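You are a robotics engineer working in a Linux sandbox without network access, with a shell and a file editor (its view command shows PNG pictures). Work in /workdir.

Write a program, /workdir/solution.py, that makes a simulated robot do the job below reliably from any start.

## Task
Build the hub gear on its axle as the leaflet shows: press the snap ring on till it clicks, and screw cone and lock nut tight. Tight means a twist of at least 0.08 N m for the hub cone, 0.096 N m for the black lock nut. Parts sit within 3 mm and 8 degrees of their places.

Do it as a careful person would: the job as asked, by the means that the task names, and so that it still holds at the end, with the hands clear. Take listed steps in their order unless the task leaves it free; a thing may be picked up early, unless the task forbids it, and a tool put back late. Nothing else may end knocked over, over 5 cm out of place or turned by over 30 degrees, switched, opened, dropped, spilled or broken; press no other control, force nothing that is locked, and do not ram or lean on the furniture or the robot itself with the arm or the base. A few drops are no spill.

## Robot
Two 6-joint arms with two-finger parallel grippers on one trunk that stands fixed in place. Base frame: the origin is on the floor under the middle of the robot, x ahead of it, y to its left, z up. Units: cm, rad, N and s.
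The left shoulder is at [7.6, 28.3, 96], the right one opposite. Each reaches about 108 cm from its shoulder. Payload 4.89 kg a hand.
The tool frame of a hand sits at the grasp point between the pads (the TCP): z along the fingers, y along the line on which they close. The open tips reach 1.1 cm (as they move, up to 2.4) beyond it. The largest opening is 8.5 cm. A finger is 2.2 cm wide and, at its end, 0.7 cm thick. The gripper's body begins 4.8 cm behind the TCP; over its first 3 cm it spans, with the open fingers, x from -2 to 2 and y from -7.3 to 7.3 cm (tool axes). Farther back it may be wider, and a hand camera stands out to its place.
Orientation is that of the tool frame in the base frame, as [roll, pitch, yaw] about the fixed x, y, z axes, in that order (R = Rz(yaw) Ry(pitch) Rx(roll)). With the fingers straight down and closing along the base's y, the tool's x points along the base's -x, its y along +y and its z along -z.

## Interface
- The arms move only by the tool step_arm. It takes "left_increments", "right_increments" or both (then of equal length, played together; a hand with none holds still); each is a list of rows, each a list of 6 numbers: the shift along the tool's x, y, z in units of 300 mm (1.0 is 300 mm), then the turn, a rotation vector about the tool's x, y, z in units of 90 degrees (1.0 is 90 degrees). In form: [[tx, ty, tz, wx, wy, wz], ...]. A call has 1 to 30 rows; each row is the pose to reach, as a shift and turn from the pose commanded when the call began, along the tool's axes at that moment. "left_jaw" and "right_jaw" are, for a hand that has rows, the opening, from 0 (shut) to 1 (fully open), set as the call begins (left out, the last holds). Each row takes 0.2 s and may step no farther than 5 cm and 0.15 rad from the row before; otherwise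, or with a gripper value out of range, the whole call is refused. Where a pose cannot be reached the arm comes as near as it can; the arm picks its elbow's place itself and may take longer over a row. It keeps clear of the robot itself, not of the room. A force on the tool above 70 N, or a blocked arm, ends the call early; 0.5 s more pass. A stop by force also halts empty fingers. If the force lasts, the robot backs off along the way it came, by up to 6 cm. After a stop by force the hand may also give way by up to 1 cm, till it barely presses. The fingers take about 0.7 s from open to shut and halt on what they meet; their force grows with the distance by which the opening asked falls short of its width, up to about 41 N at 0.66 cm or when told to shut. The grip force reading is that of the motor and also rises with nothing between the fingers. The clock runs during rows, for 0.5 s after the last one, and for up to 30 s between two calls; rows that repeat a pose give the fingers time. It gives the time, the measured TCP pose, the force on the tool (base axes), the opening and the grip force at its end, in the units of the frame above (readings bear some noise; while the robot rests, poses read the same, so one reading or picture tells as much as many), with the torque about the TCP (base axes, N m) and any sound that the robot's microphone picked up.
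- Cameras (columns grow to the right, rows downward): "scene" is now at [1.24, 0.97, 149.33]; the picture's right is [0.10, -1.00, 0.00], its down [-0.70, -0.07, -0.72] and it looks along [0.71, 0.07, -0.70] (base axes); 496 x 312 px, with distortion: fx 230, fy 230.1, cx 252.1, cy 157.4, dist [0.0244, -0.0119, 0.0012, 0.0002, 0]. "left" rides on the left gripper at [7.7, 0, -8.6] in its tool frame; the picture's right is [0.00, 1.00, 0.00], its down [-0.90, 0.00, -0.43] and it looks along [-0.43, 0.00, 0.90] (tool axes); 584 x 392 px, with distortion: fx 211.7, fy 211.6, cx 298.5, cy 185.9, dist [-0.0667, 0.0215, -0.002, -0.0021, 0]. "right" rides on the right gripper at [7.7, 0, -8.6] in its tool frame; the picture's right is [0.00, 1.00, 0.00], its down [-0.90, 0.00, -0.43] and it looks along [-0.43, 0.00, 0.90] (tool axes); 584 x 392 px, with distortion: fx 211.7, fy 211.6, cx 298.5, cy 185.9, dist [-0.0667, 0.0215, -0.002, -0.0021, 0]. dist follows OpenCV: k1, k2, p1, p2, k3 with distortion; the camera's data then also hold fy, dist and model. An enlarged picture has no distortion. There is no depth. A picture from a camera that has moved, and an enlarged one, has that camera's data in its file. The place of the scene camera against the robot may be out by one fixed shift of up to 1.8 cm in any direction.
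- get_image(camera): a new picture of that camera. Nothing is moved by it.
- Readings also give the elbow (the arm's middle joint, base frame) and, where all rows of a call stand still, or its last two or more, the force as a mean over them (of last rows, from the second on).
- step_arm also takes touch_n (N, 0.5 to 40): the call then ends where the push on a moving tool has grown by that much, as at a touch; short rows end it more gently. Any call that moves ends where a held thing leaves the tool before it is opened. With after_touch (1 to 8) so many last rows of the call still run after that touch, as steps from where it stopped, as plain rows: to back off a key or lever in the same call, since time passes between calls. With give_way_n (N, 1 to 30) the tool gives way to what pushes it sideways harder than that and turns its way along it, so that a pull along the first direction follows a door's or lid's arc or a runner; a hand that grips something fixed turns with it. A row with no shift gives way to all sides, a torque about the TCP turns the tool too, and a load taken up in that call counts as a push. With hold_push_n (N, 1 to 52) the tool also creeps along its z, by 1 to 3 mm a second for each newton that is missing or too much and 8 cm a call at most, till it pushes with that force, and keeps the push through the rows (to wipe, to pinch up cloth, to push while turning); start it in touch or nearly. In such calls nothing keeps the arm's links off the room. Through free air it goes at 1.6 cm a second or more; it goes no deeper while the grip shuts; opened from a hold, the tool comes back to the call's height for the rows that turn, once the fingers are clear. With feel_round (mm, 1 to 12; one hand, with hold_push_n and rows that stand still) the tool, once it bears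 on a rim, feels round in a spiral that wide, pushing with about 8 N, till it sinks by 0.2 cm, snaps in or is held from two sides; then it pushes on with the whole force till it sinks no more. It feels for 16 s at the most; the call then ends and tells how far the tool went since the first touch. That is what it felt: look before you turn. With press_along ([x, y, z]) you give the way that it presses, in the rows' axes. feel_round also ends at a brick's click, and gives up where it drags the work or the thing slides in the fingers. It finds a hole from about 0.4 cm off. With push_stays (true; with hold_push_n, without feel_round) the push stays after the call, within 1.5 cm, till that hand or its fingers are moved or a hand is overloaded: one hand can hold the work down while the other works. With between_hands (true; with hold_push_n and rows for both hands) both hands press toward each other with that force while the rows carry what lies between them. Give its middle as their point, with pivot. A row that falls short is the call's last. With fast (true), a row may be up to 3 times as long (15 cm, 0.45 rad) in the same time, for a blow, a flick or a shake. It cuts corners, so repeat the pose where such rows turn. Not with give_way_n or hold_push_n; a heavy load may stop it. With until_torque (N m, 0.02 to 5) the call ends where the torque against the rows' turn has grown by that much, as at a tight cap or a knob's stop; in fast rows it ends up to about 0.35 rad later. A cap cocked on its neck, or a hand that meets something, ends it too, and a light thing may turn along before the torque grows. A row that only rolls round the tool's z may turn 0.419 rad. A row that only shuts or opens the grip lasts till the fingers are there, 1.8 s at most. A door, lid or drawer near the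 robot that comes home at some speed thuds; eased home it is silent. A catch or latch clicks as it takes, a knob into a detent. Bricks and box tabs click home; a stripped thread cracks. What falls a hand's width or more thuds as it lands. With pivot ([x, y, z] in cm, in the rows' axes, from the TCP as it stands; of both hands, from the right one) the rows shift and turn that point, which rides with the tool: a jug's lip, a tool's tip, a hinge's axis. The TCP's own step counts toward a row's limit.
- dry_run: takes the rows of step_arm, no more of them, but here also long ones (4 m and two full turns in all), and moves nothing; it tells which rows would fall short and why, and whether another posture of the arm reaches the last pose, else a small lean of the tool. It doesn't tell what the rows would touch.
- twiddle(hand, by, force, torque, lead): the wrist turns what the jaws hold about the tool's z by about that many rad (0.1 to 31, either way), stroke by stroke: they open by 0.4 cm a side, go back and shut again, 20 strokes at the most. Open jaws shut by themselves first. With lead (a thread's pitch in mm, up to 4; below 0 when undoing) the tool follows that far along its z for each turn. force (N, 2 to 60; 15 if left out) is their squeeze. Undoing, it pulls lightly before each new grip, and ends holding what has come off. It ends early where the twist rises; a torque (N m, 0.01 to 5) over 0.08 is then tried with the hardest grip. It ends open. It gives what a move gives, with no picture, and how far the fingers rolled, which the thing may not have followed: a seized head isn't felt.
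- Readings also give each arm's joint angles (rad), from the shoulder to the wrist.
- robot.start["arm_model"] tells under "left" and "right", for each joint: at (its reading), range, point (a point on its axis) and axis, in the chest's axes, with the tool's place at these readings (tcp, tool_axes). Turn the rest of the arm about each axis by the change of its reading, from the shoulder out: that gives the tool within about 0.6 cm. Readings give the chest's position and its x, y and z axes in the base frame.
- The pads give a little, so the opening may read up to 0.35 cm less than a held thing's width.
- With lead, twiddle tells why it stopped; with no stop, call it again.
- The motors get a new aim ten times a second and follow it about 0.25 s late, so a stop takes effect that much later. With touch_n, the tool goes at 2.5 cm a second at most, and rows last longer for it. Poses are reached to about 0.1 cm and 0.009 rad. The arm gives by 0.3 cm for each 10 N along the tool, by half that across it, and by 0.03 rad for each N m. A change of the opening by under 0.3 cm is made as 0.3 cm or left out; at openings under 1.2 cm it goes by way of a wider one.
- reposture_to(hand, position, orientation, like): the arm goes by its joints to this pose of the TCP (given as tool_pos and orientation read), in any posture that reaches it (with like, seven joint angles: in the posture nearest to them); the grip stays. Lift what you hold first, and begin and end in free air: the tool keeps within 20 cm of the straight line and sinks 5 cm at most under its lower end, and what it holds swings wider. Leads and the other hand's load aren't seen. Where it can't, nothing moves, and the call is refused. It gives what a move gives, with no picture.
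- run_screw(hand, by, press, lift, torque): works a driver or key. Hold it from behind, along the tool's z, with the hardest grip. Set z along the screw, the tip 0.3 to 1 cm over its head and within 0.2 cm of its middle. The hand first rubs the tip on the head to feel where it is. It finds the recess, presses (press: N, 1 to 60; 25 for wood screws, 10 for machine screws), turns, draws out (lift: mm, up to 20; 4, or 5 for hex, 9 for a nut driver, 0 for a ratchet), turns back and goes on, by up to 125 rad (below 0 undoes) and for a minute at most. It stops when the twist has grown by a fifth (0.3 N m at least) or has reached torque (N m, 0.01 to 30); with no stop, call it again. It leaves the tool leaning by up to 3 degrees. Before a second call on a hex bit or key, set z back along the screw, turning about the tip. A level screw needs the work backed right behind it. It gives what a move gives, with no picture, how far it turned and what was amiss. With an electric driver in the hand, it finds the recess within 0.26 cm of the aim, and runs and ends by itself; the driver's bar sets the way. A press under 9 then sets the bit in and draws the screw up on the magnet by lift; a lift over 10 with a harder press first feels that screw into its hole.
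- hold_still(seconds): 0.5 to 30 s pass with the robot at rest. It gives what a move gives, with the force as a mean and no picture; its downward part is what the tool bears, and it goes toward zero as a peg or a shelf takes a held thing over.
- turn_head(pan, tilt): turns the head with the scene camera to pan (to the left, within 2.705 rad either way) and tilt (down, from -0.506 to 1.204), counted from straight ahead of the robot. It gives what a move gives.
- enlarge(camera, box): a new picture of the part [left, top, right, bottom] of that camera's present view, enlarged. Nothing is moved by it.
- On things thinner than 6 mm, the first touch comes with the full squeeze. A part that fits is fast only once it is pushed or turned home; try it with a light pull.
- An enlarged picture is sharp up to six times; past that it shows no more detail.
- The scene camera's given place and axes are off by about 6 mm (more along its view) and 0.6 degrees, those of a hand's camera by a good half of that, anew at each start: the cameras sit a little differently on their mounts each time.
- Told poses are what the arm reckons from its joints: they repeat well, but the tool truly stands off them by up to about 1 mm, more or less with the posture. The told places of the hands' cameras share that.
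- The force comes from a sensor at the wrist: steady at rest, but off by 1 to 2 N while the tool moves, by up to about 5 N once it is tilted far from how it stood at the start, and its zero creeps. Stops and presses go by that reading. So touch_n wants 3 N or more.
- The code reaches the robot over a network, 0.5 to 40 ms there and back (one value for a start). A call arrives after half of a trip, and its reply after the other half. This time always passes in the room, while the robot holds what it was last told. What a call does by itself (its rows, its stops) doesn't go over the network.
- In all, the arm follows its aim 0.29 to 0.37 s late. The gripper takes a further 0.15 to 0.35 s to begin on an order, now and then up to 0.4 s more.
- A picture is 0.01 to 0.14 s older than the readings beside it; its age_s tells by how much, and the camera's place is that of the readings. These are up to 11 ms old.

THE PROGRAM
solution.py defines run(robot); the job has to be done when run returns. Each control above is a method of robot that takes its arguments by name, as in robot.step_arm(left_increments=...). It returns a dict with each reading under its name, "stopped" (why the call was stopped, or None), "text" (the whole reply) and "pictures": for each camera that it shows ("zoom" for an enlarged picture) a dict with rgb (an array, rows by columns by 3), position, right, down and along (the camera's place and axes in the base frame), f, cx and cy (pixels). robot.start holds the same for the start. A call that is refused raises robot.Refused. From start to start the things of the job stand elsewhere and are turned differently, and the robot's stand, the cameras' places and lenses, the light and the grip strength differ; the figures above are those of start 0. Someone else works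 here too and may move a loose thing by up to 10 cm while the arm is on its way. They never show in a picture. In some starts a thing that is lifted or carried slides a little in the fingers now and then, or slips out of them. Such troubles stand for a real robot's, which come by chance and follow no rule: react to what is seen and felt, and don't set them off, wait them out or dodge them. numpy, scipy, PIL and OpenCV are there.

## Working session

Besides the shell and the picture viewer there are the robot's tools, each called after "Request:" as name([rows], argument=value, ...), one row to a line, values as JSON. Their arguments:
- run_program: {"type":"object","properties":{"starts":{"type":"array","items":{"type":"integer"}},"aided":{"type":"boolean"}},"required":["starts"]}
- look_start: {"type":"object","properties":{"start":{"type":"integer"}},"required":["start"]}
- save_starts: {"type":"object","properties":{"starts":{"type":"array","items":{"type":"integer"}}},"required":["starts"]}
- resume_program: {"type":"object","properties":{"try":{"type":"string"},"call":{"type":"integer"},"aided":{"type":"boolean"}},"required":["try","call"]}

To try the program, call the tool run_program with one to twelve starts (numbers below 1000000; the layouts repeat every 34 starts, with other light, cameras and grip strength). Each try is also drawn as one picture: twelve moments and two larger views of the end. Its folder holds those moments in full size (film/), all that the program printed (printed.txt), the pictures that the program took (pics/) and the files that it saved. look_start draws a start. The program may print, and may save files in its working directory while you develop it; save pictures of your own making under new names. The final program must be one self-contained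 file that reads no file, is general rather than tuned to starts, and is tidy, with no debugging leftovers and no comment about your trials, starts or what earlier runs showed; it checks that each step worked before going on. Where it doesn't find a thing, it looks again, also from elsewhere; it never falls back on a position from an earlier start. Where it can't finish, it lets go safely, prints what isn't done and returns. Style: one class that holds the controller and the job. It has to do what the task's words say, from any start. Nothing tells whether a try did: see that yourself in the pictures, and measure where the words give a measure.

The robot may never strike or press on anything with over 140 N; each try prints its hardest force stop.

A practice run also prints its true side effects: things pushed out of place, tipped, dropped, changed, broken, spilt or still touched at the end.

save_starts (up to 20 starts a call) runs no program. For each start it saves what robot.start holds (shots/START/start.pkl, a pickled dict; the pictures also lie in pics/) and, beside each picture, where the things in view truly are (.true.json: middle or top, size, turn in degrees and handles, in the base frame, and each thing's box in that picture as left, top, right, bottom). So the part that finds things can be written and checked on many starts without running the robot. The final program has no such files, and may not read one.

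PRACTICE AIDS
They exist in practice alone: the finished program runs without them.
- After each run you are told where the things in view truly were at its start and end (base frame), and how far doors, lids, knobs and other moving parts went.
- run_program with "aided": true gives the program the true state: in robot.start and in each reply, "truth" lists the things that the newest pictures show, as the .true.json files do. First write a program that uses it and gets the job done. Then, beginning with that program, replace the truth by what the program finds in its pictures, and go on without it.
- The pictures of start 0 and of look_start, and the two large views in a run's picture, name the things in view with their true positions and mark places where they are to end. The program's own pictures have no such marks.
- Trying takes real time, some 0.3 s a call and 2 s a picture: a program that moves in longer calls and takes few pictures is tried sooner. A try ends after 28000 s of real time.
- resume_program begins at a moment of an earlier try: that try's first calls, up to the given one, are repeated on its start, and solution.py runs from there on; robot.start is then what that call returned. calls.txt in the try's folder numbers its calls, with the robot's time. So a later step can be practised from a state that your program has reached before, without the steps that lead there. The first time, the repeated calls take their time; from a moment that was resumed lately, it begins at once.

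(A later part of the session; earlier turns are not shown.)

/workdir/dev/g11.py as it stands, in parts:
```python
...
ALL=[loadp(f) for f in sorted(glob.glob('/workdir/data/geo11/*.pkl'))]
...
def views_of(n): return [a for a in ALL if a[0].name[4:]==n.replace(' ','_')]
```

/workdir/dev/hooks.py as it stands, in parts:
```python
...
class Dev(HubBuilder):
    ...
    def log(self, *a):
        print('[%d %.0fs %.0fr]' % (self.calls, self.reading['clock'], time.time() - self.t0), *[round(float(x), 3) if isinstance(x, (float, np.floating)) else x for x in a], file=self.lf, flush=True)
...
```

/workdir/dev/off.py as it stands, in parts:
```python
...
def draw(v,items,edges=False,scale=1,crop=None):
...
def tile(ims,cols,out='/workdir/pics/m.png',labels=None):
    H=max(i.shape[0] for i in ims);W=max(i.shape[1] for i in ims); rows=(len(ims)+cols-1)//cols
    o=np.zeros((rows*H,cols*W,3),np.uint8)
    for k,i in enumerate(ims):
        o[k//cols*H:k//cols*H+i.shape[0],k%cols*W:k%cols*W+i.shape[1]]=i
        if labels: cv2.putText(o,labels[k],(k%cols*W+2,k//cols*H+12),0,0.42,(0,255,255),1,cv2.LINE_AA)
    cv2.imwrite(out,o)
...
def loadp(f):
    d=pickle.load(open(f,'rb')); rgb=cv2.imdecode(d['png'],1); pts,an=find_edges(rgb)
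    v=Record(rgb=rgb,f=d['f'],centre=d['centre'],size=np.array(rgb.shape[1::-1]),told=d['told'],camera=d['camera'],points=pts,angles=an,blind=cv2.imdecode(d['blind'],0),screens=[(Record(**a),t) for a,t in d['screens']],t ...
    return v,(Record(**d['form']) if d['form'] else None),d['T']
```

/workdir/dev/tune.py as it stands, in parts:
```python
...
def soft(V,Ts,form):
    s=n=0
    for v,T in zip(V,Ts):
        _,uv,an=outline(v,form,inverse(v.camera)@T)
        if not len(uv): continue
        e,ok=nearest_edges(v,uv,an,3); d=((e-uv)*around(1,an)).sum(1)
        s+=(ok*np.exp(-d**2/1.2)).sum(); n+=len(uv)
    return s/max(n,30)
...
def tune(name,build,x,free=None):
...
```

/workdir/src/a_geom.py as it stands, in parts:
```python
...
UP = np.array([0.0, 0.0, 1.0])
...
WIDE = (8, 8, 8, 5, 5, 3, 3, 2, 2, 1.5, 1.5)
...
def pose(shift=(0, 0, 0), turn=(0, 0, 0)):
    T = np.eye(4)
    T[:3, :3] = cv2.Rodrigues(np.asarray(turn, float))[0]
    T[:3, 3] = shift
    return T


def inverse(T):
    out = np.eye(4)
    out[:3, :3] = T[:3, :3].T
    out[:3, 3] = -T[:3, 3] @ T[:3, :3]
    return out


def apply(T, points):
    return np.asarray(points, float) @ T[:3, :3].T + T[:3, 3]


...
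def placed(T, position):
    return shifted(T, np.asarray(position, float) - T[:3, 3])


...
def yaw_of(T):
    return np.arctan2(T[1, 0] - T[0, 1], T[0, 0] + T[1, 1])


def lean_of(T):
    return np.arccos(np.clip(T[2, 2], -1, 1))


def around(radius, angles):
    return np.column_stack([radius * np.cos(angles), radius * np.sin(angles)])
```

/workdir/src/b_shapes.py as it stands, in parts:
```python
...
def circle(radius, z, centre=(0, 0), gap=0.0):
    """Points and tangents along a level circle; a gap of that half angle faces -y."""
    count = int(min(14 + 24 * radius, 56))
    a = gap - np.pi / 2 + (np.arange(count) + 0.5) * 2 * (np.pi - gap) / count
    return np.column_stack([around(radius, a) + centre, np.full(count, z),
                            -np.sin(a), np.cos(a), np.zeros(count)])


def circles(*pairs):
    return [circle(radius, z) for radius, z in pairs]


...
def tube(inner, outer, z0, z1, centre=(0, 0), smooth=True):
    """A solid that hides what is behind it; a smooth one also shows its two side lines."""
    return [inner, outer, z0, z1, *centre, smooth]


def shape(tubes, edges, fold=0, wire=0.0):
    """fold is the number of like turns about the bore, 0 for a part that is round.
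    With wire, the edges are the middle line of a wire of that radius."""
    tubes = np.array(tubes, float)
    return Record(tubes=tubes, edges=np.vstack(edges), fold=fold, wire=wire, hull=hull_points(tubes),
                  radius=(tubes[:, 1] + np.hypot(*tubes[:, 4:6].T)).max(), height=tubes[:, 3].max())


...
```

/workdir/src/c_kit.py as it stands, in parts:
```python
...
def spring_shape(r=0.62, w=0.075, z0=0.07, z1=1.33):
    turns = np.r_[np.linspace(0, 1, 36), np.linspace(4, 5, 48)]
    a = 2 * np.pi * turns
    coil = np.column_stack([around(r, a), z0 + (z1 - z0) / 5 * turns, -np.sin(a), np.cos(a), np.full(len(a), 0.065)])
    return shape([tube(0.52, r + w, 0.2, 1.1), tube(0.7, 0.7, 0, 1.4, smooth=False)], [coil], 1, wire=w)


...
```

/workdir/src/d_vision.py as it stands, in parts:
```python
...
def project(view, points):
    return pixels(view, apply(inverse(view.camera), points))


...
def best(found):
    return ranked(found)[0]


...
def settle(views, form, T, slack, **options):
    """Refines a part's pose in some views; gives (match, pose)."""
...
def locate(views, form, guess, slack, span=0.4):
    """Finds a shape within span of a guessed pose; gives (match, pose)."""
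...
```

View /workdir/pics/m.png

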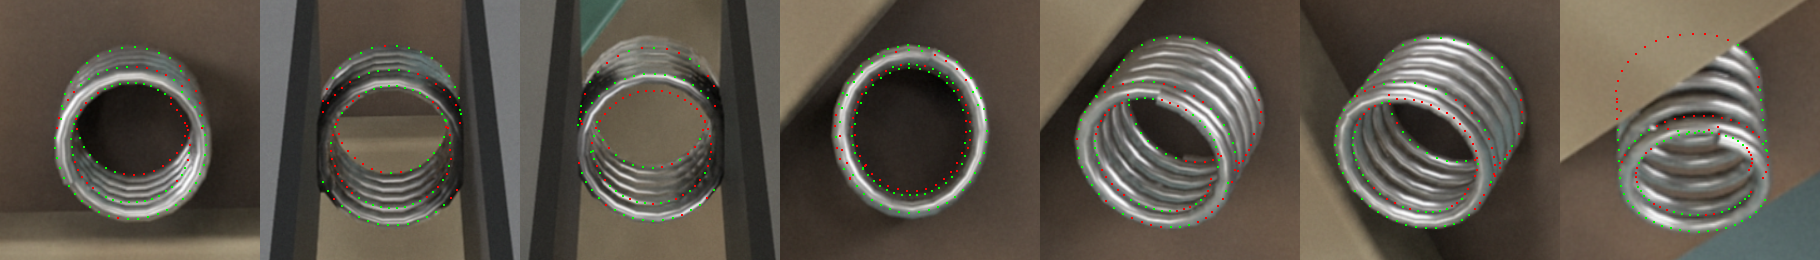

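```bash
cd /workdir && cat > dev/t.py <<'E'
exec(open('/workdir/dev/tune.py').read())
it=views_of('clutch spring'); V=[a[0] for a in it][:3]; T0=it[0][2]
def sp(r,w,z0,z1,hand=1,n=5):
    turns = np.r_[np.linspace(0, 1, 36), np.linspace(n-1, n, 48)]
    a = 2 * np.pi * turns*hand
    coil = np.column_stack([around(r, a), z0 + (z1 - z0) / n * turns, -np.sin(a), np.cos(a), np.full(len(a), 0.065*hand)])
    return shape([tube(r-w-.03, r + w, 0.2, 1.1), tube(0.7, 0.7, 0, 1.4, smooth=False)], [coil], 1, wire=w)
m,T0=locate(V,spring_shape(),T0,[.3,.3,.02,0,0,.01])
out=[]
for hand in (1,-1):
  for r in (.62,.635,.65):
    for w in (.05,.07,.085):
      for z0,z1 in ((.07,1.33),(0,1.4)):
        f=sp(r,w,z0,z1,hand)
        R=[settle(V,f,T0@pose(turn=UP*a),[.3,.3,.01,0,0,.5],reaches=(5,3,3,2,1.5))[1] for a in np.arange(5)*1.26]
        out.append(max((soft(V,[T]*3,f),hand,r,w,z0,yaw_of(T)) for T in R))
print(np.array(sorted(out)[::-1][:12]))
_,hand,r,w,z0,y=max(out); f=sp(r,w,z0,1.4-z0,hand); T=settle(V,f,placed(pose(turn=UP*y),T0[:3,3]),[.3,.3,.01,0,0,.1])[1]
ims=[]
for v in V:
    c=(project(v,apply(T,UP*.7))*4).astype(int); ims.append(draw(v,[(f,T)],edges=True,scale=4)[c[1]-300:c[1]+300,c[0]-300:c[0]+300])
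tile(ims,3)
E
python3 dev/t.py
```

```text
[[ 0.444 -1.     0.65   0.07   0.    -1.795]
 [ 0.439 -1.     0.635  0.07   0.07   2.151]
 [ 0.438  1.     0.65   0.05   0.     0.819]
 [ 0.435  1.     0.635  0.07   0.     0.679]
 [ 0.434 -1.     0.65   0.07   0.07  -0.484]
 [ 0.434 -1.     0.65   0.05   0.07  -0.569]
 [ 0.432 -1.     0.65   0.05   0.     3.028]
 [ 0.431  1.     0.65   0.05   0.07   0.682]
 [ 0.428  1.     0.65   0.07   0.07   1.73 ]
 [ 0.426  1.     0.635  0.07   0.07   0.756]
 [ 0.425  1.     0.635  0.05   0.07   3.126]
 [ 0.423  1.     0.62   0.085  0.07   0.452]]
```

View /workdir/pics/m.png

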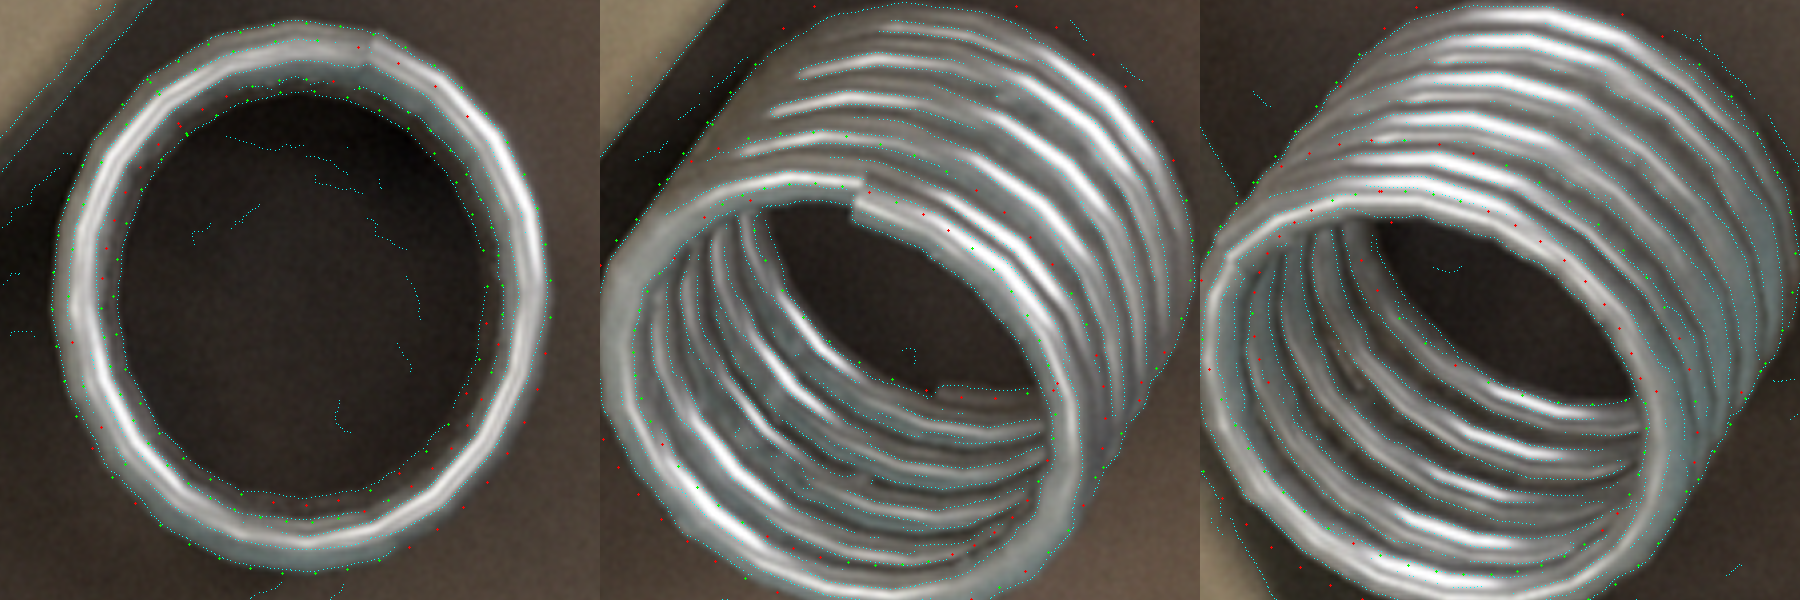

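```bash
cd /workdir && cat > dev/t.py <<'E'
exec(open('/workdir/dev/tune.py').read())
def sp(r,w,z0,z1,s,i):
    return shape([tube(i, s, 0.15, 1.2), tube(0.7, 0.7, 0, 1.4, smooth=False)], circles((r,z0),(r,z1)), wire=w)
x=tune('clutch spring',sp,[.63,.07,.12,1.28,.69,.52]); form=sp(*x)
ims=[]
for f in sorted(glob.glob('runs/007*/*clutch_spring.pkl'))[:3]+sorted(glob.glob('data/geo11/*clutch_spring*.pkl')):
    v,_,T=loadp(f)
    m,T=locate([v],form,T,[.3,.3,.02,.01,.01,0])
    m2,S=settle([v],form,T,[.3,.3,.3,.1,.1,0])
    ims.append(draw(v,[(form,T)],crop=260)); print(m,m2,(S-T)[:3,3],np.degrees(lean_of(S)))
tile(ims,len(ims))
E
python3 dev/t.py
```

```text
clutch spring [0.63  0.075 0.13  1.3   0.71  0.46 ] 0.464
0.6301369863013698 0.6486486486486487 [-0.001  0.001  0.025] 0.39658811934047483
0.5483870967741935 0.5645161290322581 [-0.002  0.026  0.091] 0.3999814816531861
0.59375 0.5555555555555556 [0.002 0.    0.041] 0.4274209148785304
0.5689655172413793 0.6206896551724138 [ 0.012 -0.001 -0.003] 0.06257897861006813
0.6352941176470588 0.6352941176470588 [-0.019  0.001  0.027] 0.2836980333363286
0.8 0.8 [-0.003  0.004  0.008] 0.06835902673991878
0.4945054945054945 0.5494505494505495 [ 0.029  0.02  -0.039] 1.0824708548052127
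```

View /workdir/pics/m.png

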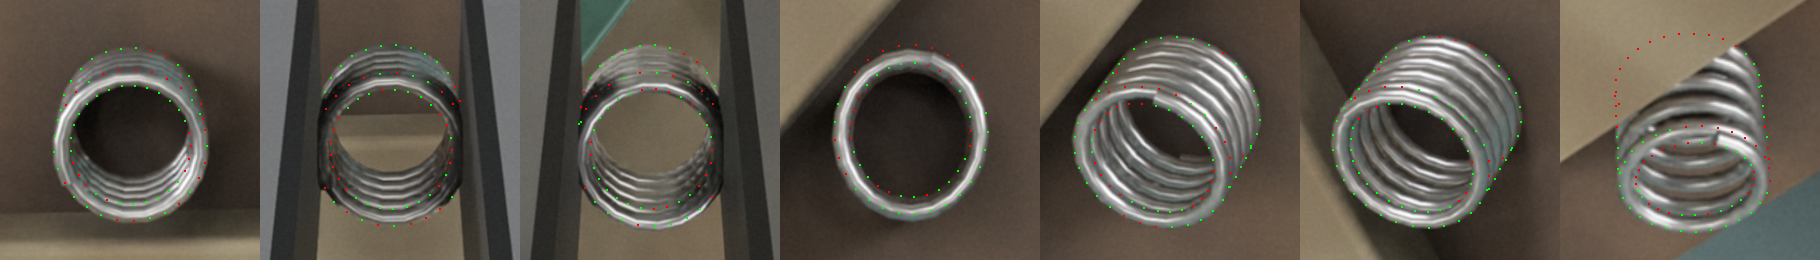

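```bash
cd /workdir && cat > dev/t.py <<'E'
exec(open('/workdir/dev/tune.py').read())
from scipy.optimize import minimize
it=views_of('clutch spring'); V=[a[0] for a in it]; T0=it[0][2]; B=V[0].board
m,T0=locate(V[:3],spring_shape(),T0,[.3,.3,.02,0,0,.01]); C=T0[:3,3].copy(); C[2]=B[2,3]-1.2
def helix(x,hand=1):
    dx,dy,ph,z0,z1,r,n=x; t=np.linspace(0,1,400); return np.c_[around(r,ph+hand*2*np.pi*n*(t-1)),z0+(z1-z0)*t]+C+[dx,dy,0]
G=[cv2.GaussianBlur(v.rgb[...,2].astype(np.float32),(0,0),1.5) for v in V]
def cost(x,hand):
    s=0
    for v,g in zip(V[:3],G):
        uv=project(v,helix(x,hand)).astype(np.float32); s-=np.log(cv2.remap(g,uv[:,:1],uv[:,1:],cv2.INTER_LINEAR)).mean()
    return s
R=[]
for hand in (1,-1):
  for n in (4,5,6):
    for ph in np.arange(8)*.785:
        r=minimize(cost,[0,0,ph,.07,1.33,.63,n],args=(hand,),method='Nelder-Mead',options=dict(initial_simplex=np.array([0,0,ph,.07,1.33,.63,n])+np.vstack([np.zeros(7),np.diag([.03,.03,.4,.06,.06,.02,.1])]),maxfev=500)); R.append((r.fun,hand,*r.x))
R=np.array(sorted(R)); print(R[:6]); ims=[]
for v in V:
    c=(project(v,apply(T0,UP*.7))*3).astype(int); im=draw(v,[],scale=3)
    for p in project(v,helix(R[0,2:],R[0,1])): cv2.circle(im,tuple(np.rint(p*3+1).astype(int)),1,(0,0,255),-1)
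    ims.append(im[c[1]-240:c[1]+240,c[0]-240:c[0]+240])
tile(ims,4)
E
python3 dev/t.py
```

```text
[[-15.276  -1.     -0.025   0.034  -1.203   1.337   1.339   0.639   4.69 ]
 [-15.267  -1.     -0.024   0.034  -6.943   1.339   1.336   0.639   6.542]
 [-14.814   1.     -0.033   0.036   3.366   0.35    1.491   0.652   4.211]
 [-14.813   1.     -0.031   0.038   3.488   0.352   1.495   0.653   4.235]
 [-14.81    1.     -0.033   0.04    9.719   0.337   1.494   0.652   4.278]
 [-14.806   1.     -0.032   0.036   2.98    0.366   1.475   0.652   4.087]]
```

View /workdir/pics/m.png

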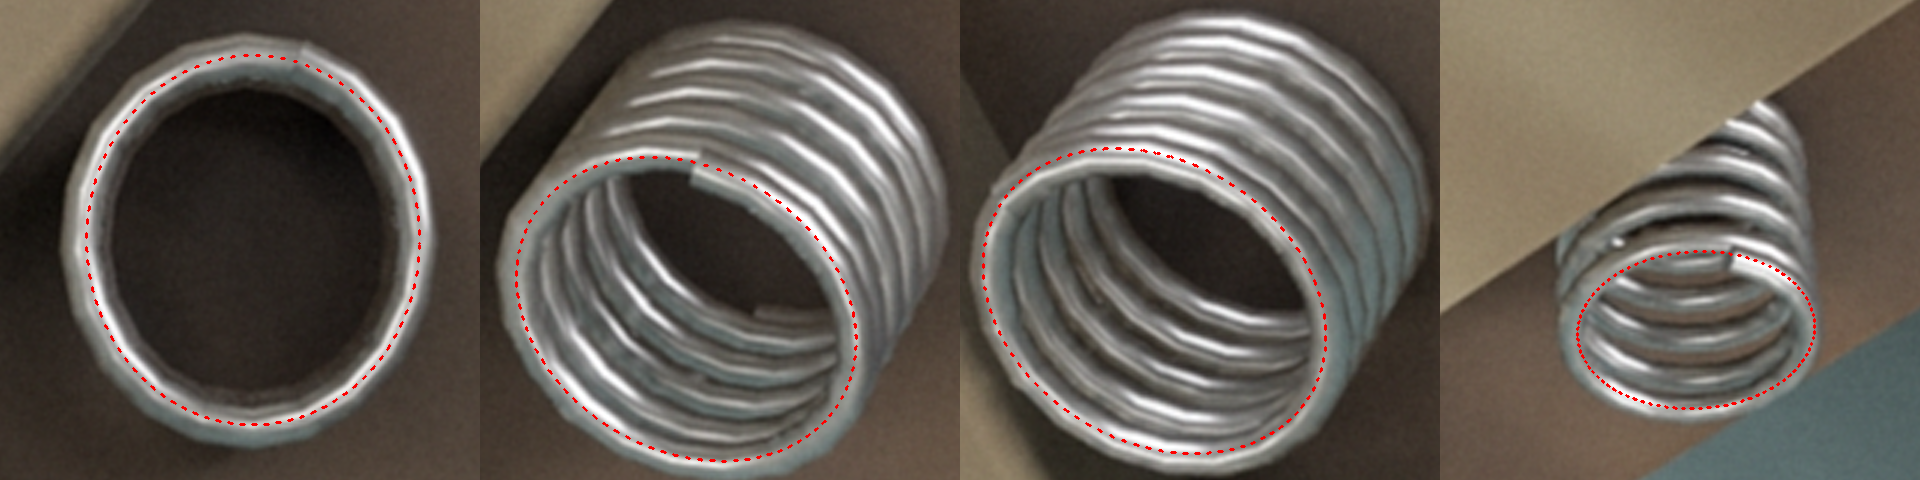

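```bash
cd /workdir && cat > dev/t.py <<'E'
exec(open('/workdir/dev/tune.py').read())
it=views_of('clutch spring'); V=[a[0] for a in it][:3]; T0=it[0][2]
def sp(r,w,z0,z1,n=5.5):
    turns = np.r_[np.linspace(0, 1, 36), np.linspace(n-1, n, 48)]
    a = 2 * np.pi * turns
    coil = np.column_stack([around(r, a), z0 + (z1 - z0) / n * turns, -np.sin(a), np.cos(a), np.full(len(a), 0.06)])
    return shape([tube(r-w-.03, r + w, 0.25, 1.05), tube(0.7, 0.7, 0, 1.4, smooth=False)], [coil], 1, wire=w)
m,T0=locate(V,spring_shape(),T0,[.3,.3,.02,0,0,.01])
for n in (4.5,6.5,5.5):
    R=[settle(V,sp(.64,.07,.07,1.35,n),T0@pose(turn=UP*a),[.3,.3,.1,0,0,.5],reaches=WIDE) for a in range(6)]; print(n,np.round([r[0] for r in R],2))
m,T=best(R); ALL=[(a[0],a[1],T) for a in it[:3]]; print((inverse(V[0].board)@T)[:3,3])
x=tune('clutch spring',sp,[.64,.07,.07,1.35]); form=sp(*x)
ims=[]
for f in sorted(glob.glob('runs/007*/*clutch_spring.pkl'))[:3]+sorted(glob.glob('data/geo11/*clutch_spring*.pkl')):
    v,_,T=loadp(f)
    R=[locate([v],form,T@pose(turn=UP*a),[.3,.3,.02,.01,.01,.5]) for a in range(6)]; m,T=best(R)
    m2,S=settle([v],form,T,[.3,.3,.3,.1,.1,.3])
    ims.append(draw(v,[(form,T)],crop=260)); print(np.round([r[0] for r in R],2),m2,(S-T)[:3,3],np.degrees(lean_of(S)))
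tile(ims,len(ims))
E
python3 dev/t.py
```

```text
4.5 [0.6  0.59 0.6  0.57 0.54 0.59]
6.5 [0.62 0.52 0.55 0.6  0.6  0.63]
5.5 [0.6  0.57 0.57 0.57 0.55 0.6 ]
[-4.706 32.506 -1.157]
clutch spring [0.64  0.07  0.045 1.38 ] 0.485
[0.7  0.67 0.66 0.66 0.72 0.76] 0.7761194029850746 [-0.01  -0.023 -0.095] 0.38751336565023076
[0.58 0.6  0.59 0.57 0.51 0.52] 0.6339285714285714 [-0.005 -0.002  0.068] 1.3859828367384603
[0.52 0.56 0.57 0.61 0.58 0.49] 0.5677966101694916 [-0.016  0.007 -0.025] 0.4790170415249168
[0.77 0.72 0.75 0.72 0.76 0.78] 0.7484662576687117 [-0.003  0.003  0.036] 0.5202983798726921
[0.58 0.53 0.43 0.5  0.5  0.57] 0.5827338129496403 [-0.062 -0.004  0.106] 0.38252608865377746
[0.55 0.66 0.57 0.63 0.64 0.54] 0.6402877697841727 [0.002 0.001 0.018] 0.5980032832734056
[0.5  0.45 0.48 0.47 0.54 0.54] 0.5244755244755245 [-0.019  0.007  0.017] 1.718903054605541
```

View /workdir/pics/m.png

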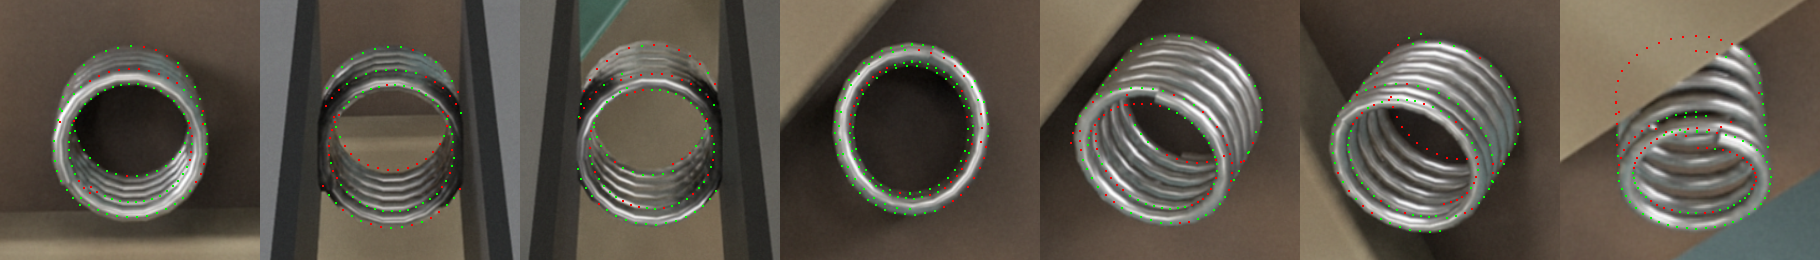

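```bash
cd /workdir && grep -E "PLAN|stage|aligned|felt|after" runs/007*/log.txt | cut -c1-200 | sed 's/stopped in row \([0-9]*\).*tool got/STOP/' | cut -c1-150 | sed -n 1,100p | awk 'NR<=200' | grep -E "PLAN|after" | cut -d' ' -f4-
```

```text
PLAN planet carrier left 1.909 lean 23.0 drop 0 spare 2.733
012_after_planet_carrier 0.606 [-0.025 -0.033  0.252] [ 0.65   0.594 -1.119] TRUE [ 0.01 -0.04] z [4.2 6.9] yaw -1 tilt 0
PLAN sun gear left 2.473 lean 23.0 drop 1.1 spare 3.441
018_after_sun_gear 0.77 [0.011 0.017 0.239] [ 0.571  0.11  -1.098] TRUE [ 0.01 -0.04] z [5.3 6.3] yaw 66 tilt 0
PLAN planet gear 1 right 0.922 lean 5.0 drop 0 spare 2.069
023_after_planet_gear_1 0.651 [-0.006 -0.006 -0.   ] [ 0.195 -0.118 -0.098] TRUE [1.11 1.06] z [5.3 6.3] yaw -1 tilt 0
PLAN planet gear 2 right 0.732 lean 5.0 drop 0 spare 2.665
029_after_planet_gear_2 0.759 [ 0.197 -0.086  0.045] [ 0.542 -0.693 -2.214] TRUE [-1.08  0.87] z [5.3 6.3] yaw -71 tilt 0
PLAN planet gear 3 right 0.674 lean 5.0 drop 0.55 spare 2.417
035_after_planet_gear_3 0.826 [ 0.011 -0.04   0.051] [ 0.504 -0.719 -0.438] TRUE [-0.99 -1.23] z [5.3 6.3] yaw 0 tilt 0
PLAN planet gear 4 right 1.971 lean 16.0 drop 0.9 spare 2.789
040_after_planet_gear_4 0.855 [0.012 0.023 0.128] [-0.381 -0.014  0.379] TRUE [ 1.31 -1.13] z [5.3 6.3] yaw -111 tilt 0
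PLAN carrier plate right 0.287 lean 5.0 drop 0 spare 3.113
046_after_carrier_plate 0.642 [-0.002 -0.058  0.013] [ 0.358 -0.489  0.183] TRUE [ 0.11 -0.03] z [6.3 7.2] yaw 2 tilt 0
PLAN gear ring left 2.119 lean 23.0 drop 0 spare 2.626
051_after_gear_ring 0.753 [-0.033 -0.008  0.2  ] [ 0.011  0.224 -0.   ] TRUE [-0.    0.06] z [5.3 7.5] yaw -135 tilt 0
PLAN clutch left 1.807 lean 23.0 drop 0 spare 2.714
056_after_clutch 0.636 [-0.01  -0.002  0.147] [ 0.836  0.077 -1.056] TRUE [ 0.11 -0.03] z [7.2 8.1] yaw -90 tilt 0
PLAN clutch spring left 1.811 lean 23.0 drop 0 spare 3.394
061_after_clutch_spring 0.408 [-0.169  0.066 -0.017] [-0.092  0.164 -0.132] TRUE [ 0.11 -0.03] z [8.1 9.5] yaw -47 tilt 0
PLAN spring collar left 1.597 lean 23.0 drop 0 spare 2.911
066_after_spring_collar 0.619 [-0.001  0.014  0.126] [-0.121  0.156  0.   ] TRUE [ 0.12 -0.13] z [9.5 9.9] yaw 135 tilt 0
PLAN ball ring right 0.597 lean 5.0 drop 0 spare 3.719
072_after_ball_ring 0.534 [-0.044  0.078  0.116] [0.624 0.78  0.   ] TRUE [ 0.01 -0.04] z [7.1 8.5] yaw -91 tilt 0
PLAN ball cage right 0.733 lean 5.0 drop 0.9 spare 3.809
078_after_ball_cage 0.536 [-0.02   0.008  0.105] [ 0.306 -1.335  0.289] TRUE [-0.09 -0.05] z [8.  8.5] yaw 21 tilt 0
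PLAN driver right 0.288 lean 5.0 drop 0 spare 3.518
084_after_driver 0.574 [ 0.263 -0.065  0.076] [-0.197 -1.438 -0.   ] TRUE [0.1  0.07] z [ 8.1 10.4] yaw 45 tilt 0
PLAN hub sprocket right 0.281 lean 5.0 drop 0 spare 3.622
090_after_hub_sprocket 0.618 [0.198 0.087 0.073] [ 0.587 -0.781  0.123] TRUE [0.2  0.08] z [8.9 9.8] yaw 0 tilt 0
PLAN snap ring right 0.304 lean 5.0 drop 0 spare 3.72
096_after_snap_ring 0.639 [0.328 0.17  0.022] [ 0.477 -1.016 -0.002] 
```

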